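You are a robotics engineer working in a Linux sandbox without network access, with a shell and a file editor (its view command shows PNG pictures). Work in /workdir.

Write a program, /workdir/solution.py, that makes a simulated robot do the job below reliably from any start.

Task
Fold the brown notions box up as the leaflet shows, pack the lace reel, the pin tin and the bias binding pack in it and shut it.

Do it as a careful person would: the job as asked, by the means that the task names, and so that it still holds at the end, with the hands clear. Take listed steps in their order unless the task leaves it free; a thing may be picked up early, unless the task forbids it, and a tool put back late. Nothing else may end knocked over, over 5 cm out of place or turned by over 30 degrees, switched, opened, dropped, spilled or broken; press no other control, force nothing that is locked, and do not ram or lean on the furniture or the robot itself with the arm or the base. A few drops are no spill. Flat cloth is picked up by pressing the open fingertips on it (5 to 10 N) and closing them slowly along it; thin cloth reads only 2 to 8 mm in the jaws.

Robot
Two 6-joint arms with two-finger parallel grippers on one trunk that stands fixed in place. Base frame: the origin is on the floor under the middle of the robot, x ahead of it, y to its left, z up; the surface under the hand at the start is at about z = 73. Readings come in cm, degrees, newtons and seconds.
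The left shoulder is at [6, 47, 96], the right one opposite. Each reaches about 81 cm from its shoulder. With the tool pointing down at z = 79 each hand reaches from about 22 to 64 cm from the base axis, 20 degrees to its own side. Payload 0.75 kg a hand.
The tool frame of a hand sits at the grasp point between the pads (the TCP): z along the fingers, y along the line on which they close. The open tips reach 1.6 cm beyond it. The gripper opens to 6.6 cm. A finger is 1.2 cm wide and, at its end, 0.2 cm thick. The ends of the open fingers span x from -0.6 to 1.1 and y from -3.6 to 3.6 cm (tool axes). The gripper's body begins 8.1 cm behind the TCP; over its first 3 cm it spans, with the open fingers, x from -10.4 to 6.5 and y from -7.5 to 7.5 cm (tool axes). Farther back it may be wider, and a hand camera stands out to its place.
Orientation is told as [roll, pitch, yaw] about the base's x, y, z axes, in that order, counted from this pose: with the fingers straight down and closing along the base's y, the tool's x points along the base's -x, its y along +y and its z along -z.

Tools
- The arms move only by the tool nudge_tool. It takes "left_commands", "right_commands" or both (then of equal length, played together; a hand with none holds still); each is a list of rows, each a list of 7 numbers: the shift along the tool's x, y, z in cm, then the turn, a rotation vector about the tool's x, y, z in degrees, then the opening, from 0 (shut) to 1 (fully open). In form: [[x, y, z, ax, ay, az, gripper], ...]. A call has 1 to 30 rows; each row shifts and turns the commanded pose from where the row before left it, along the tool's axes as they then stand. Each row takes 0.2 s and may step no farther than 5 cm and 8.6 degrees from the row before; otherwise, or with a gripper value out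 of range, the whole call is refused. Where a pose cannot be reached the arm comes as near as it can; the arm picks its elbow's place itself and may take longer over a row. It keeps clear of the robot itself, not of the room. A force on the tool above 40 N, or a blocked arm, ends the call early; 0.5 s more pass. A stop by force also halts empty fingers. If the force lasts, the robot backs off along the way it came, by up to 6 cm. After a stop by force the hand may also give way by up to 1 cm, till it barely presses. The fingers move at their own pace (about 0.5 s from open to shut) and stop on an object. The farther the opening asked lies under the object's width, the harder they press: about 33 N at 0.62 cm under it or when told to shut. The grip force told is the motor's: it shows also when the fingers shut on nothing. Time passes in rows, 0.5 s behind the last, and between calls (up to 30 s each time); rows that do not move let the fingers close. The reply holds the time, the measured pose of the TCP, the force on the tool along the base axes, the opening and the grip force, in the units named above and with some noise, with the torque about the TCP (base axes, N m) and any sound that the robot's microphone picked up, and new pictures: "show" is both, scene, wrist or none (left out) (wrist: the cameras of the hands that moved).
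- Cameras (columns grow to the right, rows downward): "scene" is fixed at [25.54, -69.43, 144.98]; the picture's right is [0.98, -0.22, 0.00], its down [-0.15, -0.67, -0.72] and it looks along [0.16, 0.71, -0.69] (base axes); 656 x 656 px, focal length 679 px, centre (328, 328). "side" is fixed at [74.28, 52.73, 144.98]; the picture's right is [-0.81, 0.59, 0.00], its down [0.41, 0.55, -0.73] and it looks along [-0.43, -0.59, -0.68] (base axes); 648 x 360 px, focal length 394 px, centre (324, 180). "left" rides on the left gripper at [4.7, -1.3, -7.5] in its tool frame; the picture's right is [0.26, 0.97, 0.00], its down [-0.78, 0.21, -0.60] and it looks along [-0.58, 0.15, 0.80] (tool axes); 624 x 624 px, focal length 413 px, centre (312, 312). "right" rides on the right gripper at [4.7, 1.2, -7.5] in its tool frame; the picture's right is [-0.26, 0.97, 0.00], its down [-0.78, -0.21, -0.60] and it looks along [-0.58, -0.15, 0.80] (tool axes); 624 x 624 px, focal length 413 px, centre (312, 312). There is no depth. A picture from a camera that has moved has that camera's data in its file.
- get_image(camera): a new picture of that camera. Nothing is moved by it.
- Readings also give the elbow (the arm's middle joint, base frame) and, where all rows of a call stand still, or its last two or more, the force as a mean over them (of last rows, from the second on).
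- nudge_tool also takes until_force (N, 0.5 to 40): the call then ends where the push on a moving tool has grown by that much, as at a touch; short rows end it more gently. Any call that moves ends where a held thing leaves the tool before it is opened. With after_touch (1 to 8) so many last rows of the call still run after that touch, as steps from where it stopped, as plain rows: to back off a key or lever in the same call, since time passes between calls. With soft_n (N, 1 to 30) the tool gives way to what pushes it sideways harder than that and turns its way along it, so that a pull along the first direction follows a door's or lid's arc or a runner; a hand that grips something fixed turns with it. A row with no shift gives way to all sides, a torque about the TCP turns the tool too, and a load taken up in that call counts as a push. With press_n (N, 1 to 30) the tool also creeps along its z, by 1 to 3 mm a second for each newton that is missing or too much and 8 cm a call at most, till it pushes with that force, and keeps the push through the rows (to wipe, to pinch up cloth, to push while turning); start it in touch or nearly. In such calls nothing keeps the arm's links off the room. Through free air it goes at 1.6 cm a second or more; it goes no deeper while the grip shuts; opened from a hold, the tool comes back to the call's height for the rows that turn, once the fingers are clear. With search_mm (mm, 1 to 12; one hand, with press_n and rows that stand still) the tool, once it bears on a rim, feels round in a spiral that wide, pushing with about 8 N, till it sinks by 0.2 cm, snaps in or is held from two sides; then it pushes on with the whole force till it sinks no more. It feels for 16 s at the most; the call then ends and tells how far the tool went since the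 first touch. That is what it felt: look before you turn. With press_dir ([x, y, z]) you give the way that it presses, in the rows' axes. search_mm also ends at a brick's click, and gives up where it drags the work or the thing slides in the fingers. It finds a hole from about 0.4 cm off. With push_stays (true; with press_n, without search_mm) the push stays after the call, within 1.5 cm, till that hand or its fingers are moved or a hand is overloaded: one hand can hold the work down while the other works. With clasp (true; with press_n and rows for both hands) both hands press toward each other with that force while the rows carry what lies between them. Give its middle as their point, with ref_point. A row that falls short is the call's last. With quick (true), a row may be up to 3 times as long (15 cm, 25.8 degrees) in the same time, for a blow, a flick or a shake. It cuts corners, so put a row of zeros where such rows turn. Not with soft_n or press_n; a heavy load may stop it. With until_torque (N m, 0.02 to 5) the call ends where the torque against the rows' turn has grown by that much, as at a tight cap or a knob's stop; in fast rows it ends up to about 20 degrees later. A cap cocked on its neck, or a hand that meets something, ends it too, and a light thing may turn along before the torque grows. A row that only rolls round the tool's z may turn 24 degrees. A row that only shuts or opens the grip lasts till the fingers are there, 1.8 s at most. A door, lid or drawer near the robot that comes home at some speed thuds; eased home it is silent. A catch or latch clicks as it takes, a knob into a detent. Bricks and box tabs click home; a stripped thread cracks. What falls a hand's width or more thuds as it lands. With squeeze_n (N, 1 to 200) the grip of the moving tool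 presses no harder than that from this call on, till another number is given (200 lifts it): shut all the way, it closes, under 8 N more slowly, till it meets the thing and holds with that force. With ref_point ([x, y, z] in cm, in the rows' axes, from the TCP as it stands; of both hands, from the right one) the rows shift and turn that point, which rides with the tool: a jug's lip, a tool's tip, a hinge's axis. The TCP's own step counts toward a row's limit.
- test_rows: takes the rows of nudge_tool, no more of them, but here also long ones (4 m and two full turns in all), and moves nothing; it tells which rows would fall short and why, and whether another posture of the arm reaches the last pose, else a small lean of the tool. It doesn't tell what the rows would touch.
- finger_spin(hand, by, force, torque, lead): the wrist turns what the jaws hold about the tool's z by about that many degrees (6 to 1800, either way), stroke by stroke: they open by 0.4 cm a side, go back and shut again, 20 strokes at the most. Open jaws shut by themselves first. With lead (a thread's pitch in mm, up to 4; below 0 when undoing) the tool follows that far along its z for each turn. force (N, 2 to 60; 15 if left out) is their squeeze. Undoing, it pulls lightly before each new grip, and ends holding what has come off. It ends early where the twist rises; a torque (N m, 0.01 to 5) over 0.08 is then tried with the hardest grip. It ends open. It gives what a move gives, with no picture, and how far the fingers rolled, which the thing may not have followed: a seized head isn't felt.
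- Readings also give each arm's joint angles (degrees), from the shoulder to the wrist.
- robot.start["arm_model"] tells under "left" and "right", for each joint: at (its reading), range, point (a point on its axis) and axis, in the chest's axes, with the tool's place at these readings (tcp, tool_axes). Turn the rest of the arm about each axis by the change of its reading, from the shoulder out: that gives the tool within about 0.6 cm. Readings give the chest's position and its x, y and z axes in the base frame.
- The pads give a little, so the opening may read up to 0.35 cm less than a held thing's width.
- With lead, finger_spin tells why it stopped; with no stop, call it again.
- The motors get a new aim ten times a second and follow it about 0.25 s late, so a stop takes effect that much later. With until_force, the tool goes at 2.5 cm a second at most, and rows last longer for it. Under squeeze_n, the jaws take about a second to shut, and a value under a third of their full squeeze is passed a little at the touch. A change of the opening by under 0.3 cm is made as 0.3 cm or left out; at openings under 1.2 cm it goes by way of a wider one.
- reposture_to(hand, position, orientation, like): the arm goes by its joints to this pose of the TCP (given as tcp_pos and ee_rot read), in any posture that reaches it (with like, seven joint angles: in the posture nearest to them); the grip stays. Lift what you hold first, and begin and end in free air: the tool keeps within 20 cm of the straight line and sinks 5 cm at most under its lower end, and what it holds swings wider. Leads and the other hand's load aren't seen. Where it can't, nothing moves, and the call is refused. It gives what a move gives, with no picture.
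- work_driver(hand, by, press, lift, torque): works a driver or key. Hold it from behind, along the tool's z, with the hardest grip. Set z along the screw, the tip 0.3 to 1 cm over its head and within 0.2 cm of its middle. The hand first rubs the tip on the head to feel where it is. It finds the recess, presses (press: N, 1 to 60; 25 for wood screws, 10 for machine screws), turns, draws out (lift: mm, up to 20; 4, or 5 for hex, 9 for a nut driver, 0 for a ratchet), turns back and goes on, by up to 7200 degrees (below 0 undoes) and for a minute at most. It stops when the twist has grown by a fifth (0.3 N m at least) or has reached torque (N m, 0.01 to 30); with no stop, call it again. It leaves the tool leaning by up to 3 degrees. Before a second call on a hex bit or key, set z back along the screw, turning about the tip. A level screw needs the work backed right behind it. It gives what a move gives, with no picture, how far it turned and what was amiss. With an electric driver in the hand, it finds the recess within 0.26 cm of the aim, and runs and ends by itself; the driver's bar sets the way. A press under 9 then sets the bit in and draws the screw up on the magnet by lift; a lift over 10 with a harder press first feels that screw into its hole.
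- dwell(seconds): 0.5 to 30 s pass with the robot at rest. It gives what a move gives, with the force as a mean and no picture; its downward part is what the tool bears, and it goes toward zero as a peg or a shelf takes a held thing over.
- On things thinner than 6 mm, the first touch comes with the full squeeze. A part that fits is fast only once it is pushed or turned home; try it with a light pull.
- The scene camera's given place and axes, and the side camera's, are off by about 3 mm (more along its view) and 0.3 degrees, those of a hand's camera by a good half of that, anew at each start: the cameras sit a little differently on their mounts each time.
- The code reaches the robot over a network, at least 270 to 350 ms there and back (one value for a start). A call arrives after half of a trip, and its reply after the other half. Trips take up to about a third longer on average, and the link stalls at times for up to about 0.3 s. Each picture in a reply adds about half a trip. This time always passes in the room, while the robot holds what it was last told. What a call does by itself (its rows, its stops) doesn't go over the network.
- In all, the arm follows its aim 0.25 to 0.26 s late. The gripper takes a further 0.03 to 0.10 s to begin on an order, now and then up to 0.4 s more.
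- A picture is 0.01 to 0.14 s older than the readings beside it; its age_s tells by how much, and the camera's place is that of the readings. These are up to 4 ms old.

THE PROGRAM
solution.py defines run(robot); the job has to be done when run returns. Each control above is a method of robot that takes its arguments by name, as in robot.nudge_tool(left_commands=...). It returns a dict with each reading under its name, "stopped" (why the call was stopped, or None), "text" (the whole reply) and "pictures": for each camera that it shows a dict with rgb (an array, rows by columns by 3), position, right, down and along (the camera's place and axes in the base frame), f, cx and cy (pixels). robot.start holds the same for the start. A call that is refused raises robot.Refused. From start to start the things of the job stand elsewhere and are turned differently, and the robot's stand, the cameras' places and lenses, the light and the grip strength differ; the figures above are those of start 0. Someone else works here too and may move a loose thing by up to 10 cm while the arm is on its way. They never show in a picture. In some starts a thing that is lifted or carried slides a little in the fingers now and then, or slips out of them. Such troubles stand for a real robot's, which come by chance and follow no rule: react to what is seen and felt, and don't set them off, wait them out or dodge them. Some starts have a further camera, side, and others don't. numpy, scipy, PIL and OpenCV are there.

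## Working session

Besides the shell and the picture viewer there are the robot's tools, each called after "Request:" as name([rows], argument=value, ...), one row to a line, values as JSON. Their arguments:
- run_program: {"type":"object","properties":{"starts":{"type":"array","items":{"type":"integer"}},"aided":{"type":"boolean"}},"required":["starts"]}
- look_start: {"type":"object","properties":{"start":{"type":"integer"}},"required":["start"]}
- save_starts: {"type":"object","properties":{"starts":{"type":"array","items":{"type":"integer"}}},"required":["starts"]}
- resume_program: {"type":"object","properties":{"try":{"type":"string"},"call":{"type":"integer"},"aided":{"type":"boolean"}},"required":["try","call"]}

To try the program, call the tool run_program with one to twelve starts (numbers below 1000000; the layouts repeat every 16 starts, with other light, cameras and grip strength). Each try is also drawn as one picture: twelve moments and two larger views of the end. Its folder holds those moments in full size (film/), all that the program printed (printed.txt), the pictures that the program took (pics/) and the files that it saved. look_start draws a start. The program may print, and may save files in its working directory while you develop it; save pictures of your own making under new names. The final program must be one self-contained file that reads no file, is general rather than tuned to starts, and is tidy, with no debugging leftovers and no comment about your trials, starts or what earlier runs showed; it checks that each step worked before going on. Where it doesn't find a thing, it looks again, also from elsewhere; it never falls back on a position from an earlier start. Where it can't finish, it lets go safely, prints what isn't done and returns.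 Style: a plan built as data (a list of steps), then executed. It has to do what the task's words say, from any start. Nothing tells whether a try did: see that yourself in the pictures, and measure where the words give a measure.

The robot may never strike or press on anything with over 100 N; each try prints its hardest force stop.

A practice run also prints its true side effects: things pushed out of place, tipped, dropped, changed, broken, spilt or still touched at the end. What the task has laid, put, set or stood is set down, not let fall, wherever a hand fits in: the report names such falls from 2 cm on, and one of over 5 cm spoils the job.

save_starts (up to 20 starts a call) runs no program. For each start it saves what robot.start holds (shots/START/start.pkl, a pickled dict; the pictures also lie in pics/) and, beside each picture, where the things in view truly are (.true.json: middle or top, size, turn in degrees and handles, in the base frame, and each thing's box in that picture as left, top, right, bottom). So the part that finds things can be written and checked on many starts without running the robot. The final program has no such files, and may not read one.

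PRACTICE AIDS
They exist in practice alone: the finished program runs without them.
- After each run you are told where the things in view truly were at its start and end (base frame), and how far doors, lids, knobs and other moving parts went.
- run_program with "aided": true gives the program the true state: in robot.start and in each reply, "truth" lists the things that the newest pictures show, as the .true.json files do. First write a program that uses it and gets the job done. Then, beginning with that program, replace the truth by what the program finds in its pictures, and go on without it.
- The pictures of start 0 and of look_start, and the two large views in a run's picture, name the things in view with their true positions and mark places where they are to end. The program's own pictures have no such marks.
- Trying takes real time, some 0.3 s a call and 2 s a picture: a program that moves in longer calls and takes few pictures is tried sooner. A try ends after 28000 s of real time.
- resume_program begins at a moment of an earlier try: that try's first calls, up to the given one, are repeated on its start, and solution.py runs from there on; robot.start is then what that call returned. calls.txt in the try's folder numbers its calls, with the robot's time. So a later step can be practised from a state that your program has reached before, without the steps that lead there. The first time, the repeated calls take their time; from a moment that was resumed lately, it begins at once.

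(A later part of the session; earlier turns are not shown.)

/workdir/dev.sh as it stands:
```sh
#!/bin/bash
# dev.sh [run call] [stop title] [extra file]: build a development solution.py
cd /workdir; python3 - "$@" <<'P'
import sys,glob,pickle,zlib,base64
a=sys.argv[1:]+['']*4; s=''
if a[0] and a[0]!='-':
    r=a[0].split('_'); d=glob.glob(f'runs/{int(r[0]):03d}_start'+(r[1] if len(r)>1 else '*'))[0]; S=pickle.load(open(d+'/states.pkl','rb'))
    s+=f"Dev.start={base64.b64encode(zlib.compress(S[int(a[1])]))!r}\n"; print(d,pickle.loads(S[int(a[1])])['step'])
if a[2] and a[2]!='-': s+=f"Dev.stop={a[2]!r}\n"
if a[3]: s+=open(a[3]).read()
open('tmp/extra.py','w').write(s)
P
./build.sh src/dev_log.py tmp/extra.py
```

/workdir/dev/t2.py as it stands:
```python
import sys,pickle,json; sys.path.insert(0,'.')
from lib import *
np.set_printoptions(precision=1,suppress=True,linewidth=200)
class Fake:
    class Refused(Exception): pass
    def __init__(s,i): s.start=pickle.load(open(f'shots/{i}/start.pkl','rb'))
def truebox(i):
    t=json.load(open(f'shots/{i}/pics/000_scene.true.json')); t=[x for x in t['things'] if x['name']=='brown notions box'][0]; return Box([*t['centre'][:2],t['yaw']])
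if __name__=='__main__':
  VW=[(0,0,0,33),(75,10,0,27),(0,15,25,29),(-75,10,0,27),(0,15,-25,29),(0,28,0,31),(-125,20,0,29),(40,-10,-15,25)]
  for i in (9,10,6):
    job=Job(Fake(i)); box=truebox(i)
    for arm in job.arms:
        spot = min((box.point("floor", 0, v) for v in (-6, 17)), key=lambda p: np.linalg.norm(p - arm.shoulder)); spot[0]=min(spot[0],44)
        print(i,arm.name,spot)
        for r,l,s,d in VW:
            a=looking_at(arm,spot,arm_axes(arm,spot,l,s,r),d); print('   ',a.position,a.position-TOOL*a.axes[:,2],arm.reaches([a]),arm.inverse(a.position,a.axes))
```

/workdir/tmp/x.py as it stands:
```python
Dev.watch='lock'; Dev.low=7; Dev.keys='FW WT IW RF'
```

```bash
cd /workdir; cat src/70_front.py src/72_wall.py
```

```text
# ---------------------------------------------------------------------------------- holding the blank

HOLD = 16.0


def pressing(arm, point, force=(0, 0, 0), direction=None):
    """Both open fingertips on a point of the card, with the hand leaning away from the other one."""
    def plan(lean):
        axes = leaning(bearing(arm, point) if direction is None else direction, lean)
        return [fingertip(point, axes, corner=low_corner(axes), force=force).opened(OPEN)]

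    return plan(least_lean(arm, plan, sorted(range(0, 50, 3), key=lambda lean: abs(lean - 25))))[0]


def hold_lid(job):
    """Press the far end of the flat lid on the table, so that the blank stays where it is."""
    arm, point = job.back, job.box.point("flap", 0, 26.5, SKIN)
    if job.holding.get(arm) != "flap" or arm.reading("ft_force")[2] < HOLD - 4:
        arm.drifted |= job.holding.get(arm) == "flap"
        arm.travel(pressing(arm, point).raised(1), 78)
        arm.go(pressing(arm, point), pressing(arm, point, HOLD * UP), step=1)
        job.holding[arm] = "flap"


def slide_blank(job):
    """Slide the flat blank to its station under the fingertips of both hands."""
    if job.back not in job.holding:
        look(job, job.back, job.box.point("lid", 0, 20), distance=24)
    start, goal = job.box, job.box.moved(job.front_station)
    change = goal.place - start.place
    change[2] = wrap(change[2])
    ways, shares = {}, np.linspace(0, 1, 5)
    for arm, v in ((job.back, 20), (job.front, -5)):
        points = [start.moved(start.place + share * change).point("floor", 0, v, SKIN) for share in shares]
        directions = bearing(arm, points[2]) + (shares - 0.5) * change[2]
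        shift = points[-1] - points[0]
        sliding = 13 * (UP - 0.55 * shift / max(0.5, np.linalg.norm(shift)))
        first, last = (partial(pressing, arm, points[end], direction=directions[end]) for end in (0, -1))
        ways[arm] = [first(), first(13 * UP), *(pressing(arm, point, sliding, way) for point, way in zip(points, directions)),
                     *[last(sliding)] * 3, last(HOLD * UP)]
        job.holding.pop(arm, None)
        arm.travel(first().raised(1.0), 76)
    job.link.move(ways, step=1.2)
    job.holding[job.back] = "lid"
    job.box = goal
    look(job, job.front, goal.point("floor", 0, -5), distance=25)


def stands_at(job, place, slack=1.0):
    error = job.box.place - place
    return abs(error[0]) < slack and abs(error[1]) < 1.5 * slack and abs(wrap(error[2])) < 5 * slack


# ---------------------------------------------------------------------------------- creases on the table

INNER, OUTER = -1, 1


class Crease:
    """A hand at work on a crease that lies level. The jaws close across the crease, the tool rolls
    about it, inward, and it leans along it as far as the reach asks for."""

    def __init__(self, box, arm, name, shift=np.zeros(3), rolls=(0, 25, 52)):
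        origin, outward = box.hinge(name)
        self.origin, self.outward = origin + shift, unit(outward * [1, 1, 0])
        self.sense = 1 if tool_axes(-UP, self.outward)[:, 0] @ (arm.shoulder - origin) > 0 else -1
        self.length = PANELS[name].length

        def plan(lean):
            self.lean = lean
            return [self.aim(self.point(3, 0), -4)] + [self.aim(self.polar(90 + roll, 3), roll) for roll in rolls]

        self.lean = least_lean(arm, plan)

    def axes(self, roll):
        return (turn(np.cross(self.outward, UP) * roll) @ tool_axes(-UP, self.sense * self.outward)
                @ turn(-Y * self.lean))

    def point(self, out, up):
        return self.origin + out * self.outward + up * UP

    def polar(self, angle, radius, gap=0.0):
        """The point of a panel at this angle, a gap off its middle plane on the outer side."""
        return self.point(radius * cos(angle) + gap * sin(angle), radius * sin(angle) - gap * cos(angle))

    def aim(self, point, roll, width=0.0, finger=0, force=(0, 0, 0)):
        return fingertip(point, self.axes(roll), width, finger * self.sense, 0.6 * (self.lean > 0), force)

    def planted(self, roll, width, out, up, opening=None, inward=0.0):
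        """The inner fingertip over the card's face, with the arm pushing inward."""
        aim = self.aim(self.point(out, SKIN + up), roll, width, INNER, inward * self.outward)
        return aim if opening is None else aim.opened(opening)

    def tip_heights(self, arm):
        """How high the inner and the outer fingertip truly are."""
        position, axes, width, _ = arm.pose()
        return [(position + axes @ [0.6 * (self.lean > 0), finger * self.sense * width / 2, TIP])[2]
                for finger in (INNER, OUTER)]


def catch_flat_edge(arm, crease):
    """Set one fingertip on the card and the other on the table against the panel's edge, and squeeze."""
    def outer(roll, width, beyond):
        return crease.aim(crease.point(crease.length + beyond, SKIN + 0.1), roll, width, OUTER)

    touching = crease.planted(1, OPEN, crease.length + 0.45 - OPEN, 0.3)
    arm.travel(touching.raised(1.2), 76)
    arm.go(touching, step=0.6)
    arm.steady = True
    arm.press(5, *[touching] * 5)
    card, roll = crease.tip_heights(arm)[0], -4.5
    arm.press(3, *[outer(roll, OPEN, 0.45)] * 6)
    table = crease.tip_heights(arm)[1]
    arm.press(3, *[outer(roll, OPEN - 0.4, -0.2)] * 4)
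    for attempt in range(5):
        inner_gap, outer_gap = np.subtract(crease.tip_heights(arm), (card, table))
        if attempt and inner_gap < 0.01 and outer_gap < 0.07:
            break
        roll += np.degrees((inner_gap - max(0, outer_gap - 0.04)) / OPEN) + 0.15 * (inner_gap > 0)
        arm.press(16, *[outer(roll, OPEN - 0.4, -0.1)] * 5)
    width = OPEN - 0.6
    out, up = crease.length - 0.4 - width, 0.1 - width * sin(roll)
    arm.press(20, *[crease.planted(roll, width, out, up, width - 0.5, 6)] * 4, squeeze_n=12)
    return roll, out, up


def catch_raised_edge(arm, crease, angle):
    """Set one fingertip on the card and the other finger against the panel's raised edge, and squeeze."""
    roll = max(-1, np.degrees((crease.length * sin(angle) - 1.1) / OPEN))
    out, up = crease.length * cos(angle) + 0.45 - OPEN, 0.3
    touching = crease.planted(roll, OPEN, out, up)
    arm.travel(touching.raised(2.2), 77)
    arm.go(touching, step=0.6)
    arm.steady = True
    arm.press(15, *[touching] * 6)
    arm.press(15, *[crease.planted(roll, OPEN - 0.6, out, up, OPEN - 1.2, 6)] * 4, squeeze_n=12)
    return roll, out, up


def pinch_up(job, arm, name, crease, angle):
    """Lift a panel's edge by rolling the hand about a fingertip that holds the card down behind the crease."""
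    flat = angle < 3
    roll, out, up = catch_flat_edge(arm, crease) if flat else catch_raised_edge(arm, crease, angle)
    goal, width = min(max(44, angle + 48), 70), arm.width + 0.1
    behind = width - crease.length * cos(angle)

    def chord(angle):
        along, across = behind + crease.length * cos(angle), crease.length * sin(angle)
        return np.hypot(along, across) - 0.1, atan(across, along)

    offset = roll - chord(angle)[1]
    for half in np.split(np.linspace(angle, goal, 17)[1:], 2):
        arm.press(20, *(crease.planted(offset + slope, width, out, up + 0.2 * sin(offset + slope),
                                       chord(half[-1])[0] - 0.6, 6) for width, slope in map(chord, half)))
    roll, width, arm.steady = offset + chord(goal)[1], arm.width, False
    arm.go(crease.planted(roll, width, out, up + 0.2, width - 0.5), *[crease.planted(roll, width + 0.5, out, up + 0.2)] * 2,
           crease.planted(roll, width + 0.5, out, up + 1.5), crease.planted(roll, OPEN, -1, up + 2.5),
           crease.planted(0, OPEN, -1, 5.5))
    job.box = job.box.bent({name: sprung_back(goal - 4)})


def sprung_back(angle):
    """Roughly where a crease comes to rest that has been bent this far."""
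    return 0.585 * (angle - 13)


def let_go(arm, lift=4.0):
    """Open slowly, so that the card springs back without a jerk, and lift."""
    aim = arm.aim().free()
    arm.go(*(aim.opened(width) for width in (2, 3, 4.5, 6, OPEN)), aim.opened(OPEN).raised(lift))


def take_by_faces(arm, crease, angle, roll):
    """Shut the jaws on a half raised panel, which stands it up along the fingers. Gives the grip's depth."""
    depth = min(2.4, (crease.length * sin(angle) - 0.45) / cos(roll))

    def closing(angle, play=0.0):
        edge, slope = crease.polar(angle, crease.length, SKIN), angle - roll
        width = min(depth * cos(slope) + 0.3, (crease.length * cos(slope) + 0.35) * sin(slope)) / sin(slope)
        tip = edge + crease.origin - crease.polar(90 + roll, depth)
        aim = crease.aim(tip + play * crease.outward, roll, width + 2 * play, OUTER)
        return aim if play else aim.opened(width - 0.3 if width > 1.6 else 0)

    arm.travel(closing(angle, 1.1), 80)
    arm.go(*map(closing, np.linspace(angle, 90 + roll, 9)), *[closing(90 + roll)] * 2, squeeze_n=30)
    return depth


def bend_over(job, arm, name, crease, angle):
    """Take a half raised panel by its faces and bend it well past upright."""
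    depth = take_by_faces(arm, crease, angle, 0)
    rolls = [*range(0, 51, 10), *range(40, -1, -10)]
    arm.go(*(crease.aim(crease.polar(90 + roll, crease.length - depth), roll) for roll in rolls), squeeze_n=200)
    let_go(arm)
    job.box = job.box.bent({name: sprung_back(138)})


def crush(job, arm, name, crease, angle):
    """Push a raised side down inward with the shut fingertips, as far as its ears allow."""
    def pushing(angle, gap, force=0.0):
        return crease.aim(crease.polar(angle, 4.2, SKIN + gap), 0, force=force * (crease.polar(angle, 0, 1) - crease.origin))

    arm.travel(pushing(angle, 1.3), 81)
    arm.go(*(pushing(angle, 0.3, 3) for angle in (90, 105, 120, 135)), step=1)
    arm.press(18, *[pushing(142, 0.1, 4)] * 8, way=-0.8 * UP - 0.6 * crease.outward, push_stays=False)
    arm.go(*(pushing(angle, 1) for angle in (135, 120, 105, 90, 80)), pushing(75, 2), pushing(75, 2).raised(3), step=1)
    job.box = job.box.bent({name: sprung_back(150)})


def raise_side(job, name):
    """Take a side one stage further toward upright."""
    hold_lid(job)
    arm = job.front

    def crease():
        return Crease(job.box, arm, name, -2 * job.box.backward)

    def inspect():
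        ears = [ear for ear in PANELS if PANELS[ear].parent == name and job.box[name] > 70]
        look(job, arm, crease().point(1, 1), name, *ears, axes=crease().axes(22 * (job.box[name] > 50)), distance=24)

    if job.box[name] < 3:
        inspect()
    angle = job.box[name]
    (pinch_up if angle < 24 else bend_over if angle < 55 else crush)(job, arm, name, crease(), angle)
    inspect()


def finger_reach(axes, way, depth):
    """How far the shut fingers stand out from their tip in a direction, down to a depth from the tip."""
    x, y, z = way @ axes
    return max(abs(x) * (0.6 + 0.33 * d) + abs(y) * (0.2 + 0.43 * d) - z * d for d in (0, depth))


def ear_point(box, name, distance, height, gap):
    """A point by an ear, at a distance from its hinge and a height above the floor."""
    return box.outside(name, distance, gap, height * np.sign(PANELS[name].hinge[0] * PANELS[name].outward[1]))


def turn_ear(job, arm, name):
    """Take an ear by its faces and turn it in, far enough for it to spring back to about square."""
    box = job.box.bent({PANELS[name].parent: 87})
    angles = np.linspace(box[name], 152 if "front" in name else 160, 21)

    def holding(lean, sense, angle, width=0.0):
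        bent = box.bent({name: angle})
        ahead, point = bent.frame(name)[0] @ PANELS[name].outward, ear_point(bent, name, 4.1, 2.8, -SKIN)
        axes = leaning(atan(ahead[1], ahead[0]), min(lean, 12)) @ turn(UP * sense)
        return fingertip(point, turn(heading(bearing(arm, point) - 90) * max(0, lean - 12)) @ axes).opened(width)

    holding = partial(holding, *least_lean(
        arm, lambda choice: [holding(*choice, angle) for angle in angles],
        itertools.product((0, 6, 12, 15, 18, 21), (180, 0)), 58.3))
    arm.travel(holding(angles[0], 4.5), 81)
    arm.go(*[holding(angles[0])] * 4, *map(holding, angles), holding(angles[-1]), spin=8.2, squeeze_n=200)
    arm.go(*map(holding, np.linspace(angles[-1], 90, 10)), *[holding(90, 2.5)] * 3, holding(90, 2.5).raised(4), spin=8.2)
    job.box = job.box.bent({name: sprung_back(angles[-1])})


def sweep_ear(job, arm, name):
    """Push a half folded ear right back against its side with the shut fingertips."""
    box = job.box

    def pushing(lean, angle, gap=0.0, force=0.0):
        bent = box.bent({name: angle})
        axes = arm_axes(arm, box.outside(name, 0), lean)
        reach = finger_reach(axes, bent.normal(name), 1.4)
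        return fingertip(ear_point(bent, name, 3.6, 3.1, reach + gap), axes, force=-force * bent.normal(name))

    lean = least_lean(arm, lambda lean: [pushing(lean, angle) for angle in (box[name], 90, 170)], stretch=57.5)
    arm.travel(pushing(lean, box[name], 1.0))
    arm.go(*(pushing(lean, angle, 0, 1.5) for angle in np.linspace(box[name], 176, 10)), pushing(lean, 176, 0, 3),
           *(pushing(lean, angle, 0.3) for angle in np.linspace(176, 90, 6)), pushing(lean, 80, 1.0), step=1.5)
    job.box = box.bent({name: sprung_back(172)})


def fold_ear(job, name):
    hold_lid(job)
    arm = job.front
    turn_ear(job, arm, name)
    look(job, arm, job.box.outside(name, 4), PANELS[name].parent, name, distance=26, swing=100)


# ---------------------------------------------------------------------------------- the front wall

WALL = "front wall", "wall top", "inner wall"


def inspect_front(job, *names, swing=35):
    crease = Crease(job.box, job.front, "front wall")
    look(job, job.front, crease.point(4, 1), *names, axes=crease.axes(0), distance=25, height=85, swing=swing)


def wall_bent(box, *angles):
    return box.bent(dict(zip(WALL, angles)))


def lift_inner_wall(job):
    """Lift the edge of the inner wall off the table, so that it can be taken by its faces."""
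    hold_lid(job)
    if job.box["inner wall"] < 3:
        inspect_front(job, "inner wall")
    pinch_up(job, job.front, "inner wall", Crease(job.box, job.front, "inner wall"), job.box["inner wall"])
    inspect_front(job, "inner wall")


def raise_front_wall(job):
    """Take the inner wall by its faces and draw the front wall upright with it."""
    hold_lid(job)
    arm, box = job.front, job.box
    crease, first = Crease(box, arm, "front wall"), box["front wall"]
    depth = take_by_faces(arm, Crease(box, arm, "inner wall"), sum(box[name] for name in WALL), first - 25)

    def carrying(wall, inner):
        point = wall_bent(box, wall, 5, inner - 5).outside("inner wall", PANELS["inner wall"].length - depth, -SKIN)
        return crease.aim(point, wall + inner - 90)

    arm.go(*(carrying(wall, 65 - wall / 5) for wall in np.linspace(first, 88, 9)[1:]), carrying(88, 47),
           step=1, squeeze_n=200)
    arm.go(carrying(72, 42), carrying(56, 37), carrying(44, 33), step=1)
    let_go(arm)
    job.box = wall_bent(box, sprung_back(84), 0, sprung_back(65))
    inspect_front(job, "front wall", "inner wall", swing=42)


def crease_wall_top(job):
    """Take the inner wall so deep that the jaws hold the wall top too, and bend that against the front wall."""
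    hold_lid(job)
    arm, box = job.front, job.box
    crease = Crease(box, arm, "front wall")
    first, inner = np.array([box[name] for name in WALL]), box["inner wall"]

    def holding(angles, depth, width=0.0):
        return crease.aim(wall_bent(box, *angles).outside("inner wall", -depth, -0.3), sum(angles) - 90).opened(width)

    arm.travel(holding(first, -5.5, 3), 84)
    arm.go(holding(first, 0.9, 3), *[holding(first, 0.9)] * 5, step=1.2, squeeze_n=200)
    arm.go(holding((34, 40, 20), 0.75), *[holding((30, 84, 20), 0.6)] * 3, step=0.6)
    last = (36, sprung_back(77), inner - 6)
    arm.go(holding(last, 0.5), *[holding(last, 0.5, 3)] * 4, holding(last, -5.5, 3), step=1.2)
    job.box = wall_bent(box, *last)
    inspect_front(job, *WALL, swing=20)


# where the front hand takes the front wall: how far from its middle, and how high the fingertips are
WALL_GRIPS = {"far end": (5.5, 1.7), "middle": (0.0, 0.8)}


def wall_crease(job, where):
    return Crease(job.box, job.front, "front wall", WALL_GRIPS[where][0] * job.way * job.box.across, (-42, 0))


def gripping_wall(job, where, width=1.0):
    crease = wall_crease(job, where)
    return crease.aim(crease.point(0.2, WALL_GRIPS[where][1]), 0, width, OUTER).opened(0)


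def roll_inner_wall(job):
    """Roll the inner wall over the ears with one finger, then squeeze both walls together."""
    hold_lid(job)
    arm, box, crease = job.front, job.box, wall_crease(job, "far end")
    (wall, top, inner), bent = (box[name] for name in WALL), partial(wall_bent, box)
    shift = crease.origin - box.hinge("front wall")[0]

    def pushing(*angles, gap=0.0, roll=-34, inward=0.0):
        point = bent(*angles).outside("inner wall", 3.5, gap) + shift
        return fingertip(point, crease.axes(roll), OPEN, INNER * crease.sense, 0, inward * crease.outward).opened(OPEN)

    def clamping(wall, top, inner, distance, gap, inward, down, squeeze):
        ahead = bent(wall, top, inner).outside("inner wall", distance) + shift
        behind = bent(wall, top, inner).outside("front wall", min(3.5, (ahead - crease.origin)[2]), gap) + shift
        chord = ahead - behind
        axes, width = crease.axes(-atan(chord[2], -chord @ crease.outward)), np.linalg.norm(chord)
        aim = fingertip(behind, axes, width, OUTER * crease.sense, 0, inward * crease.outward + down * UP)
        return aim.opened(max(0, width - 0.12 - squeeze / 53))

    def through(*stages):
        """Each stage: three angles, the inner finger's place, the outer one's gap, push inward and down, squeeze."""
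        arm.go(*(clamping(*stage) for pair in zip(stages, stages[1:]) for stage in np.linspace(*pair, 3, endpoint=False)),
               clamping(*stages[-1]), step=0.6, spin=4)

    arm.travel(pushing(wall, top, inner, gap=1.5).raised(3), 84)
    arm.go(pushing(wall, top, inner, gap=1.5), pushing(max(wall, 48), top + 2, inner + 4, roll=-42, inward=1), step=1)
    through((60, top + 4, inner + 10, 3.5, 1.6, 2, 0, 0), (62, top + 4, inner + 10, 3.5, 0, 2.5, 0, 0),
            (76, top + 2, inner + 8, 3.5, 0, 3.5, 1, 0), (88, top + 2, inner + 10, 3.5, 0, 3, 1, 0))
    # The inner wall traps the ears' corners; whenever the hand eases off they spring back toward the wall.
    inner, distance = 46, 3.6
    for _ in range(9):
        aim = clamping(90, 54, inner, distance, 0, 2, 3, 0)
        arm.go(aim, aim, step=0.6, spin=4)
        lag = (arm.pose().position - aim.position)[2]
        if lag < 0.25 and inner > 60:
            break
        distance = 4.2
        eased = clamping(90, 54, inner, distance, 0, 3, 0, 0).shifted((lag + 0.4) * UP)
        arm.go(eased, eased, step=0.6)
        inner += 8 - 12 * max(0, lag)
    else:
        raise Trouble("the inner wall does not pass the ears")
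    arm.brace(-UP)
    through((90, 60, 62, 4.1, 0, 2, 2, 0), (90, 66, 72, 3.9, 0, 3, 1, 0), (90, 68, 86, 3.7, 0, 3, 0, 2))
    shutting = partial(gripping_wall, job, "far end")
    arm.go(*(shutting(width).against(3 * crease.outward).opened(width - 0.7) for width in (2.3, 1.9, 1.5, 1.2)),
           *[shutting()] * 6, squeeze_n=200)
    arm.steady = False
    if arm.width > 1.2:
        raise Trouble("the inner wall does not close")
    job.box = bent(90, 70, 110).bent({f"{side} {part}": 89 for side in ("left", "right") for part in ("side", "front ear")})
    job.holding[arm] = "far end"


def shove(job, spot, force=5.0):
    """Move the box by its front wall, and hold it down there."""
    arm = job.front
    if job.holding.pop(job.back, None):
        job.back.rise(83)
    free = arm.aim().free()
    job.box = job.box.moved(job.station(spot))
    aim = gripping_wall(job, job.holding[arm])
    arm.go(free, aim, aim, *[aim.against(force * UP)] * 2, step=1.5)
    job.box = job.box.moved(job.box.place + (arm.pose().position - aim.position) * [1, 1, 0])


def release_wall(job):
    arm, aim = job.front, job.front.aim().free()
    del job.holding[arm]
    arm.steady = False
    arm.go(aim, *[aim.opened(3)] * 3, aim.opened(3).raised(6), squeeze_n=200)


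def lock_tabs(job):
    """While the front hand squeezes the walls, press the wall top down until the tabs click into their slots."""
    shove(job, LID_STATION)
    arm, holder, clamp = job.back, job.front, job.front.aim()
    axes = leaning(-52 * arm.side, 38) @ turn(-90 * arm.side * UP)

    def pressing(height, force=0.0):
        point = job.box.point("floor", -6.5 * job.way, -6.35, 5.15 + height)
        return fingertip(point, axes, 0.4, -np.sign(axes[2, 1]), force=force * UP).opened(0)

    arm.travel(pressing(4).shifted(4 * arm.side * Y).opened(OPEN), 83)
    see(job, [arm.picture()])
    arm.go(pressing(2), pressing(2))
    shift = arm.home_in(pressing(0.4))
    arm.brace(-UP)
    holder.go(*[clamp] * 4, squeeze_n=11)
    for force in (10, 17, 23):
        arm.go(*[pressing(-0.1, force).shifted(shift)] * 3)
        if (arm.pose().position - arm.aim().position)[2] < -0.8:
            raise Trouble("the fingers have slid off the wall top")
    if not job.clicks:
        holder.go(*[clamp.shifted(-UP).against(16 * UP)] * 5, step=0.4)
    if job.clicks:
        holder.go(*[holder.aim().free().opened(2.5)] * 5)
    arm.steady = False
    arm.go(pressing(0), pressing(2), pressing(4).shifted(8 * arm.side * Y))
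    if job.clicks:
        release_wall(job)
        job.box = wall_bent(job.box, 89.5, 90, 89)
        look(job, holder, job.box.point("floor", 0, -3), distance=24)
    else:
        holder.go(clamp.opened(0), squeeze_n=200)
```

```bash
cd /workdir; cat src/80_lid.py src/90_plan.py src/dev_log.py
```

```text
# ---------------------------------------------------------------------------------- back wall, wings and flap

TAPER = 18.0  # the angle between the side of a finger and its axis
HIGH = 92.0  # a height that clears the raised lid


def square_ear(job, name):
    hold_lid(job)
    sweep_ear(job, job.front, name)
    job.creased.add(name)
    look(job, job.front, job.box.outside(name, 3), name, distance=24)


def seize_wall(job, spot, force):
    """Take the locked front wall by its middle, bring the box to a spot and hold it down."""
    arm = job.front
    if arm not in job.holding:
        look(job, arm, job.box.point("floor", 0, -4), distance=24, height=84)
        aim = gripping_wall(job, "middle")
        arm.travel(aim.opened(4), 84)
        arm.go(*[aim] * 5, squeeze_n=200)
        if not 0.6 < arm.width < 1.3:
            raise Trouble("the front wall is not between the fingers")
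        job.holding[arm] = "middle"
    shove(job, spot, force)


def inspect_lid(job, *names, swing=35):
    arm, point = job.back, job.box.outside("lid", 8)
    look(job, arm, point, *names, axes=arm_axes(arm, point, 10), distance=27, height=HIGH, swing=swing)


def raise_back_wall(job):
    """Tip the box forward so that the lid leaves the table, get under the lid and push the back wall upright."""
    seize_wall(job, LID_STATION, 0)
    arm, box, grip = job.back, job.box, job.front.aim()
    pivot, axes = box.point("floor", 0, -7.05, -SKIN), leaning(box.place[2] - 90, 55)

    def tipped(angle):
        rotation = turn(box.across * angle)
        return grip._replace(position=pivot + rotation @ (grip.position - pivot), axes=rotation @ grip.axes)

    def lifting(wall, lid=0.0, gap=0.0):
        return fingertip(box.bent({"back wall": wall, "lid": lid}).outside("flap", 2, gap), axes, corner=-0.6).opened(3)

    first = box["back wall"]
    under, tilt = lifting(max(18, first - 10)), max(0, 18 - first)
    arm.travel(under.shifted(6 * box.backward), 82 if first < 10 else HIGH)
    job.front.go(tipped(tilt / 2), tipped(tilt))
    arm.go(under)
    job.link.move({arm: [lifting(32), lifting(40), lifting(48)],
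                   job.front: [tipped(tilt * 0.6), tipped(0), tipped(0).against(8 * UP)]}, step=1.5)
    arm.go(*(lifting(wall, 8) for wall in range(50, 91, 10)), *[lifting(90, 14)] * 2,
           *map(lifting, range(85, 34, -10)), lifting(35, gap=1.5), lifting(35, gap=1.5).shifted(7 * box.backward), step=1.8)
    job.box = box.bent({"back wall": sprung_back(86)})
    inspect_lid(job, "back wall", "lid", swing=45)


class Wing:
    """The back hand at work on a wing of the raised lid, with one edge of its fingers along the crease."""

    def __init__(self, box, name):
        self.origin = box.point("lid", PANELS[name].hinge[0], 20.4)
        self.outward, self.up, self.along = box.hinge(name)[1], box.normal("lid"), -box.frame("lid")[0][:, 1]

    def ray(self, angle):
        return self.outward * cos(angle) + self.up * sin(angle)

    def aim(self, angle, distance, taper, sense, width):
        axes = tool_axes(self.along * cos(taper) + self.ray(angle) * sin(taper), sense * self.ray(angle + 90))
        return fingertip(self.origin + distance * self.ray(angle), axes).opened(width)

    def holding(self, sense, angle, width=0.0):
        return self.aim(angle, 2.7, -TAPER, sense, width)

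    def pinching(self, sense, angle, play=0.0):
        """The jaws across the wing and the lid, both from outside."""
        half = 90 - angle / 2
        return self.aim(180 - half, 3.1 * cos(half) - 0.63, TAPER, sense, 6.2 * sin(half) + 0.3 + play)

    def drawn_back(self, aim):
        return aim.shifted(-10 * self.along)


def easier_sense(arm, plan):
    """Which way round the jaws go through a plan with the least twist of the wrist."""
    senses = [sense for sense in (1, -1) if arm.reaches(plan(sense))]
    if not senses:
        raise Trouble(f"the work is out of the {arm.name} hand's reach")
    return min(senses, key=lambda sense: max(abs(arm.inverse(*aim[:2])[5]) for aim in plan(sense)))


def turn_wing(job, arm, name):
    """Take a wing by its faces and turn it past upright."""
    wing, angles = Wing(job.box, name), np.linspace(job.box[name], 116, 16)
    holding = partial(wing.holding, easier_sense(arm, lambda sense: [wing.holding(sense, angle) for angle in angles]))
    arm.travel(wing.drawn_back(holding(angles[0], 4)), HIGH)
    arm.go(*[holding(angles[0], 4)] * 2, *[holding(angles[0])] * 4, *map(holding, angles), holding(angles[-1]),
           spin=8, squeeze_n=200)
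    arm.go(*map(holding, np.linspace(angles[-1], 62, 8)), *[holding(62, 2.5)] * 3, wing.drawn_back(holding(62, 2.5)), spin=8)
    job.box = job.box.bent({name: sprung_back(angles[-1] - 3)})


def flatten_wing(job, arm, name):
    """Squeeze a half raised wing flat on to the lid, so that it springs back to about square."""
    wing, angles = Wing(job.box, name), np.linspace(job.box[name], 180, 20)
    pinching = partial(wing.pinching, easier_sense(arm, lambda sense: [wing.pinching(sense, angle) for angle in angles]))
    arm.travel(wing.drawn_back(pinching(angles[0]).opened(OPEN)), HIGH)
    arm.go(*[pinching(angles[0]).opened(OPEN)] * 2)
    arm.go(*(pinching(angle, -0.2) for angle in angles), *[pinching(180).opened(0)] * 3, squeeze_n=200)
    arm.go(*map(pinching, np.linspace(175, 85, 13)), *[pinching(85, 1.6)] * 2, wing.drawn_back(pinching(85, 1.6)))
    job.box = job.box.bent({name: sprung_back(172)})


def fold_wing(job, name):
    seize_wall(job, NEAR_WING_STATION if job.box.hinge(name)[1][0] < 0 else LID_STATION, 16)
    (turn_wing if job.box[name] < 48 else flatten_wing)(job, job.back, name)
    inspect_lid(job, "back wall", "lid", name, swing=40)


def fold_flap(job):
    """Take the flap by its faces and bend it square; half sprung back, it will hold the shut lid."""
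    seize_wall(job, LID_STATION, 8)
    arm, box = job.back, job.box
    wall, first = box["back wall"], box["flap"]

    def holding(share, flap, width=0.0):
        bent = box.bent({"back wall": wall + share * (20 - box["lid"] - wall), "flap": flap})
        axes = tool_axes(-bent.frame("flap")[0][:, 1], sense * bent.normal("flap"))
        return fingertip(bent.outside("flap", 1.6, -SKIN), axes).opened(width)

    sense = -job.way
    start, last = holding(0, first, 4), holding(0.2, 48, 2.5)
    arm.travel(start.shifted(-6 * start.axes[:, 2]), HIGH)
    arm.go(start, start, *[holding(0, first)] * 4,
           *(holding(share, first + share * (96 - first)) for share in np.linspace(0, 1, 13)), holding(1, 96), spin=8, squeeze_n=200)
    arm.go(*(holding(0.2 + 0.8 * share, 50 + 46 * share) for share in np.linspace(1, 0, 7)), *[last] * 3,
           last.shifted(-5 * last.axes[:, 2]), spin=8)
    job.box = box.bent({"flap": sprung_back(94)})
    inspect_lid(job, "back wall", "lid", "flap", swing=40)


# ---------------------------------------------------------------------------------- the plan

Step = namedtuple("Step", "title action done tries")


def for_each(names, title, action, done, tries):
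    return [Step(title.format(name), partial(action, name=name), partial(done, name=name), tries) for name in names]


def stands(least):
    return lambda job, name: job.box[name] >= least


PLAN = [
    Step("find the blank", calibrate, lambda job: job.calibrated, 3),
    Step("find the goods", survey, lambda job: len(job.goods) == len(GOODS), 2),
    *for_each(GOODS, "get the {} out of the way", move_aside, lambda job, name: not in_the_way(job, name), 4),
    Step("lay the blank ready", slide_blank, lambda job: stands_at(job, job.front_station), 5),
    *for_each(("right side", "left side"), "fold the {} up", raise_side, stands(78), 9),
    *for_each(("right front ear", "left front ear", "right back ear", "left back ear"),
              "fold the {} in", fold_ear, stands(72), 3),
    Step("lift the inner wall", lift_inner_wall, lambda job: job.box["inner wall"] >= 22, 7),
    Step("fold the front wall up", raise_front_wall, lambda job: job.box["front wall"] > 30, 3),
    Step("crease the wall top", crease_wall_top, lambda job: job.box["wall top"] + job.box["inner wall"] > 55, 3),
    Step("roll the inner wall over", roll_inner_wall, lambda job: job.box["front wall"] > 78, 4),
    Step("lock the tabs", lock_tabs, lambda job: job.clicks and job.front not in job.holding, 3),
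    *for_each(("right back ear", "left back ear"), "set the {} square", square_ear,
              lambda job, name: name in job.creased and job.box[name] >= 85, 3),
    Step("fold the back wall up", raise_back_wall, lambda job: job.box["back wall"] > 30, 3),
    *for_each(("right wing", "left wing"), "crease the {}", fold_wing, stands(84), 5),
    Step("crease the flap", fold_flap, lambda job: job.box["flap"] > 38, 3),
]


def back_off(job):
    """Free every hand that does not hold the box, and lift it clear."""
    for arm in job.arms:
        if arm not in job.holding:
            with suppress(Trouble):
                aim, arm.steady = arm.aim().free(), False
                aim = aim.opened(min(OPEN, arm.width + 1.5))
                arm.go(aim, aim, aim, aim.shifted(-3 * aim.axes[:, 2]), squeeze_n=200)
            with suppress(Trouble):
                arm.rise(88)


def carry_out(job, step):
    for _ in range(step.tries):
        if step.done(job):
            return True
        try:
            step.action(job)
        except Trouble as trouble:
            print(f"{step.title}: {trouble}")
            back_off(job)
    return step.done(job)


def execute(job, plan):
    for number, step in enumerate(plan):
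        if not carry_out(job, step):
            print("Not done: " + "; ".join(step.title for step in plan[number:]))
            break
    else:
        print("The box is folded, packed and shut.")
    job.holding.clear()
    back_off(job)
    with suppress(Trouble):
        rest(job)


def run(robot):
    execute(Job(robot), PLAN)


# ---- development only
import pickle, time, sys, base64, zlib, traceback
np.set_printoptions(precision=2, suppress=True, linewidth=220)
SHORT={'left side':'LS','right side':'RS','left front ear':'LF','right front ear':'RF','left back ear':'LB','right back ear':'RB','front wall':'FW','wall top':'WT','inner wall':'IW','back wall':'BW','lid':'LID','left wing':'LW','right wing':'RW','flap':'FL'}
class Dev: n=0; truth={}; log=None; tag=''; now={}; job=None; states={}; last={}; gauge=None; watch=None; low=9; keys='FW WT IW RF LF RS LS'; step=0; start=None; stop=None; seen={}
_call=Link.call
def call(self,control,**kw):
    Dev.n+=1
    try: r=_call(self,control,**kw)
    except Trouble: Dev.n-=1; raise
    if control!='get_image' and Dev.job:
        with open('trace.txt','a') as f:
            for a in self.arms:
                if f'{a.name}_commands' in kw or kw.get('hand')==a.name:
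                    P,A=a.pose(),a.aim(); f.write(f"{Dev.n} {Dev.tag[:14]} {a.name[0]} rows={len(kw.get(a.name+'_commands',[]))} pn={kw.get('press_n','')} tip={(P.position+TIP*P.axes[:,2]).round(2)} off={(P.position-A.position).round(2)} rot={turn_of(P.axes@A.axes.T).round(1)} F={np.array(a.reading('ft_force')).round(0)} w={a.width} g={a.reading('gripper_force')} {(r['stopped'] or '')[:40]} {r.get('heard') or ''}\n")
    ex=[l for l in r['text'].split('\n') if l.startswith(('stopped','heard')) or 'out of reach' in l] if control!='test_rows' else []
    ex=[e[:110] for e in ex if 'left the tool' not in e or Dev.tag.startswith(('get','pack'))]
    if ex: print(f'   #{Dev.n}',*ex)
    if r.get('pictures'):
        t=r.get('truth') or []
        t=t.get('things',t) if isinstance(t,dict) else t
        Dev.now={x['name'].replace('brown notions box','').strip().replace('lid flap','flap').replace('lid wing','wing') or 'box':x for x in t}; Dev.truth.update(Dev.now); Dev.seen.update(Dev.now)
        if Dev.log is None: Dev.log=open('log.pkl','wb')
        j=Dev.job
        pickle.dump(dict(n=Dev.n,tag=Dev.tag,rd={k:v for k,v in self.readings.items() if k not in('pictures','truth','text')},pics={k:{a:b for a,b in p.items() if a!='rgb'} for k,p in r['pictures'].items()},truth=Dev.now,errors=[a.errors for a in self.arms],shift=[a.camera_shift for a in self.arms],box=(j.box.place,j.box.angles) if j and j.box else None),Dev.log); Dev.log.flush()
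    if control=='nudge_tool' and Dev.watch and Dev.tag.startswith(Dev.watch):
        A=[a for a in self.arms if f'{a.name}_commands' in kw]; b=Dev.job.box; ax,o=b.frame(); t=''
        for a in A:
            p,R,w,_=a.pose(); T=[ax.T@(p+R@[0,f*w/2,TIP]-o) for f in(-1,1)]
            if T[0][2]<Dev.low and Dev.job.holding.get(a) not in('flap','lid'): t+=f" {a.name[0]} {T[0].round(1)}{T[1].round(1) if w>.6 else ''} F={np.array(a.reading('ft_force')).round(0)} g={a.reading('gripper_force'):.0f}"
        if t: show(Dev.job,t,Dev.keys)
    return r
Link.call=call
def compare(job,tag=''):
    b=job.box; T=Dev.seen; Dev.seen={}; d=''
    if b is None: return
    if 'box' in T:
        d=b.place-[*T['box']['centre'][:2],T['box']['yaw']]; d[2]=(d[2]+90)%180-90; d=d.round(1)
    o=[]
    for k,s in SHORT.items():
        t=T[k]['now'] if k in T else None; bad=t is not None and abs(t-b[k])>3.5
        if bad or abs(b[k]-Dev.last.get(k,0))>3: o.append(f'{s}={b[k]:.0f}'+(f'/{t:.0f}' if t is not None else '')+'!'*int(bad)); Dev.last[k]=b[k]
    print(f"{tag} #{Dev.n} t={job.link.readings['time_s']:.0f}",b.place.round(1),d,*o)
def peek(job,cam,tag=''):
    job.link.call('get_image',camera=cam); print('   peek',tag,Dev.n,*(f"{s}={Dev.now[k]['now']:.0f}" for k,s in SHORT.items() if k in Dev.now and abs(Dev.now[k]['now']-job.box[k])>2.5),Dev.now.get('box',{}).get('centre'),Dev.now.get('box',{}).get('yaw'))
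def snapshot(job):
    A=[{k:v for k,v in a.__dict__.items() if k!='link'} for a in job.arms]
    J={k:v for k,v in job.__dict__.items() if k not in('link','arms','holding','box')}
    return dict(sounds=job.link.sounds,n=Dev.n,step=Dev.tag,arms=A,job=J,box=job.box and (job.box.place,job.box.angles),holding={a.name:v for a,v in job.holding.items()},model={k:job.link.readings[k] for k in('arm_model','chest position')},cams=list(job.link.robot.start['pictures']))
class Stop(Exception): pass
_carry=carry_out
def carry_out(job,step):
    if Dev.stop and step.title.startswith(Dev.stop): raise Stop
    def act(job):
        Dev.tag=step.title; Dev.states[Dev.n]=pickle.dumps(snapshot(job)); pickle.dump(Dev.states,open('states.pkl','wb')); n=Dev.n
        try: step.action(job)
        finally: compare(job,f'{n}:{step.title[:26]}')
    return _carry(job,step._replace(action=act))
class Resumed:
    def __init__(s,r,S): s._r=r; s.start={**r.start,**S['model'],'pictures':dict.fromkeys(S['cams'])}
    def __getattr__(s,k): return getattr(s._r,k)
def make_job(robot):
    if not Dev.start: job=Dev.job=Job(robot); return job,0
    S=pickle.loads(zlib.decompress(base64.b64decode(Dev.start))); job=Dev.job=Job(Resumed(robot,S)); Dev.n=S['n']
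    for a,d in zip(job.arms,S['arms']): a.__dict__.update(d)
    S['job'].pop('clicks',0); job.link.sounds=S.get('sounds',''); job.__dict__.update(S['job']); job.box=S['box'] and Box(*S['box']); job.holding={a:S['holding'][a.name].replace('front wall','far end') for a in job.arms if a.name in S['holding']}
    if job.box: Dev.last=dict(job.box.angles)
    S['step']=Dev.step or S['step']
    return job,[s.title.startswith(S['step']) for s in PLAN].index(True)
def run(robot):
    job,first=make_job(robot)
    try: execute(job,PLAN[first:])
    except Stop: Dev.states[Dev.n]=pickle.dumps(dict(snapshot(job),step=[s.title for s in PLAN if s.title.startswith(Dev.stop or Dev.tag)][0])); pickle.dump(Dev.states,open('states.pkl','wb')); print('stop at',Dev.n)
def show(job,tag='',keys='FW WT IW RF LF RS LS BW LID',cam='scene'):
    job.link.call('get_image',camera=cam); N={SHORT[k]:v for k,v in Dev.now.items() if k in SHORT}; b=Dev.now.get('box',{})
    print(' ',Dev.n,*(f"{s}={N[s]['now']:.1f}" for s in keys.split() if s in N),*b.get('centre',()),tag)
```

```bash
cd /workdir; ./dev.sh 102_5 324 - tmp/x.py; cat dev/hand.py; cat dev/e42.py
```

```text
runs/102_start5 lock the tabs
import sys; sys.path.insert(0,'.'); sys.path.insert(0,'dev')
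from lib import *
from t2 import Fake
np.set_printoptions(precision=1,suppress=True,linewidth=220)
def blk(x0,x1,y0,y1,d0,d1,s=.7):
    L=lambda a,b:np.linspace(a,b,max(2,int(abs(b-a)/s)+1))
    return grid(L(x0,x1),L(y0,y1),TIP-L(d0,d1))
def hand(w,side):
    P={}
    P['finger']=np.vstack([blk(-.6-.33*min(d,6.7),.6+.33*min(d,6.7),f*w/2,f*(w/2+.2+.43*min(d,6)),d,d) for d in np.arange(0,9.4,.5) for f in(-1,1)])
    P['plate']=blk(-3,3,-7.7,7.7,9.3,11.8)
    P['cube']=blk(3,6.6,-1.3*side-1.3,-1.3*side+1.3,9,11.3)
    P['d405']=np.vstack([blk(-11.7,-6,-2.3,2.3,11.3,15.8),blk(-6,-3,-2,2,12,16)])
    P['wrist']=blk(-3.2,3.2,-3.2,3.2,11.8,24,1)
    return P
def cloud(aim,side): return {k:aim.position+v@aim.axes.T for k,v in hand(aim.width,side).items()}
def gap(a,sa,b,sb):
    A,B=cloud(a,sa),cloud(b,sb); T={k:cKDTree(v) for k,v in B.items()}
    return min((round(float(T[m].query(A[k])[0].min()),1),k,m) for k in A for m in B)
def panels(box,s=.4):
    o={}
    for n,p in PANELS.items():
        lo,hi=p.outline.min(0),p.outline.max(0); g=grid(np.linspace(lo[0],hi[0],int((hi[0]-lo[0])/s)+2),np.linspace(lo[1],hi[1],int((hi[1]-lo[1])/s)+2))
        g=g[outside(p.outline,g)<=.01]; R,t=box.frame(n); o[n]=t+np.c_[g,np.zeros(len(g))]@R.T
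    return o
def boxgap(a,side,box,skip=()):
    A=cloud(a,side); B={k:cKDTree(v) for k,v in panels(box).items()}
    r=sorted((round(float(B[m].query(A[k])[0].min())-.15,1),k,m) for k in A for m in B if (k,m) not in skip)
    r+=[(round(float(v[:,2].min())-TABLE,1),k,'table') for k,v in A.items() if k!='finger']
    return sorted(r)[:3]
def mkjob(place,angles):
    j=Job(Fake(0)); j.box=Box(place,angles); return j
FRONT={'left side':88,'right side':88,'left front ear':90,'right front ear':90,'left back ear':82,'right back ear':82,'front wall':90,'wall top':71,'inner wall':109}
def shut(s):
    V=Rz(s.b.pose[2])[:,1]; RR=slant(s,1,63); RO=-90
    def RL(t): return slant(s,-1,t,RO)
    sg=1 if RL(0)[:,1]@V>0 else -1
    def L(bw,lid=0,r=10.5,out=0,F=0,t=50,w=0):
        b=s.b.but(BW=bw,LID=lid); Q,_=b.T('LID'); return at(b.pt('LID',0,11.7+r,-.15-out),RL(t),w,-sg,xc=0,F=-F*Q[:,2])
    def S(v,up=0,F=0): return at(s.b.pt('F',0,v,4.85+up),RR,g=4,xc=.6,F=F*UP)
    def T(lid,F=0,fw=0,out=0):
        b=s.b.but(BW=90,LID=lid); return at(b.pt('LID',0,11.7+.7,-.15-out),RL(90-lid),6.6,sg,xc=0,F=F*UP+fw*V)
    def P(lid,fl,F=0,out=0,z=5.4):
        b=s.b.but(BW=90,LID=lid,FL=fl); Q,c=b.T('F'); t=Q.T@(b.pt('FL',0,28.4,-.15)-c); ph=np.clip(lid+fl-90-75,-20,5)
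        R=slant(s,1,ph+23,90)
        if R[0,0]>0: R=slant(s,1,ph+23,-90)
        z=max(z,t[2]-2); v=t[1]+(t[2]-z)*np.tan(np.radians(ph))-.2-out; p=c+Q@[0,v,z]; w=at(p,R,g=0,xc=0); f=Q@[0,-F*cs(ph+20)[0],-F*cs(ph+20)[1]]
        return (*w[:3],wrench((f,c+Q@t-w[0])))
    def say(tag,cam='right'):
        s.see(cam,tag); b=s.b; Q,c=b.T('F'); p,R=s.true('right'); pl,Rl=s.true('left'); print('      tip',(Q.T@(b.pt('FL',0,28.4,-.15)-c))[1:],'finger',Q.T@(p+1.6*R[:,2]-c),'rear',Q.T@(pl+Rl@[0,sg*3.3,1.6]-c))
    p,R=s.arm['right'].want(); s.go(right=[(p,R,3),(p,R,3),(p+5*UP,R,3)],log=0)
    s.travel('right',S(-5.8,3),z=83); s.go(right=[S(-5.8,.5),S(-5.8),S(-5.8,F=16)],step=1)
    bw=39; w=L(bw,out=2.5); s.go(left=[w],joint=True)
    s.go(left=[*[L(f,F=1,out=.2) for f in(45,55,65,75,85)],L(90,F=2,out=.2),L(90,12,9.5,F=2,out=.2,w=3),L(90,24,8.3,F=2,w=6.6),L(90,36,7.3,F=2,w=6.6)]); s.peek('scene','36')
    s.go(left=[T(45,2,2),T(53,2,2),T(61,3,2),T(61,12,3)]); say('61','scene')
    s.go(right=[S(-5.8),S(-6,.6),S(-9,.6),S(-13,1)]); say('released')
    s.go(left=[T(64,15,3)]); s.go(right=[P(64,49,out=2.5)],joint=True); s.go(right=[P(64,49,out=.7)]*4); say('ready')
    s.go(right=[P(64,55,1.5),P(64,70,3.5),P(64,85,5.5)],left=[T(64,15,3),T(64,15,4),T(64,15,5)],step=.5); say('85')
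    s.go(right=[P(64,100,6.5),P(65,108,6.5)],left=[T(64,15,5),T(65,15,5)],step=.5); say('108')
    s.go(right=[P(69,107,6.5),P(72,105,6.5)],left=[T(70,15,5),T(76,15,5)],step=.5); say('in'); s.peek('scene')
    s.go(right=[P(72,105,0,out=.5),P(72,105,0,out=4,z=6)],left=[T(77,15,3),T(78,15,2)]); say('free')
    s.go(left=[T(85,15,1),T(92,15,0)],step=1); say('down')
    s.go(left=[T(92),T(90,out=2),T(90,out=6)]); say('off'); s.see('scene')
def run(robot):
    s=Ex(robot,9,[39.4,4,0],dict(LS=89,RS=89,LF=90,RF=90,FW=89,WT=90,IW=89,LB=92,RB=88,LW=94,RW=93,FL=49,BW=39),['left','right'])
    shut(s)
```

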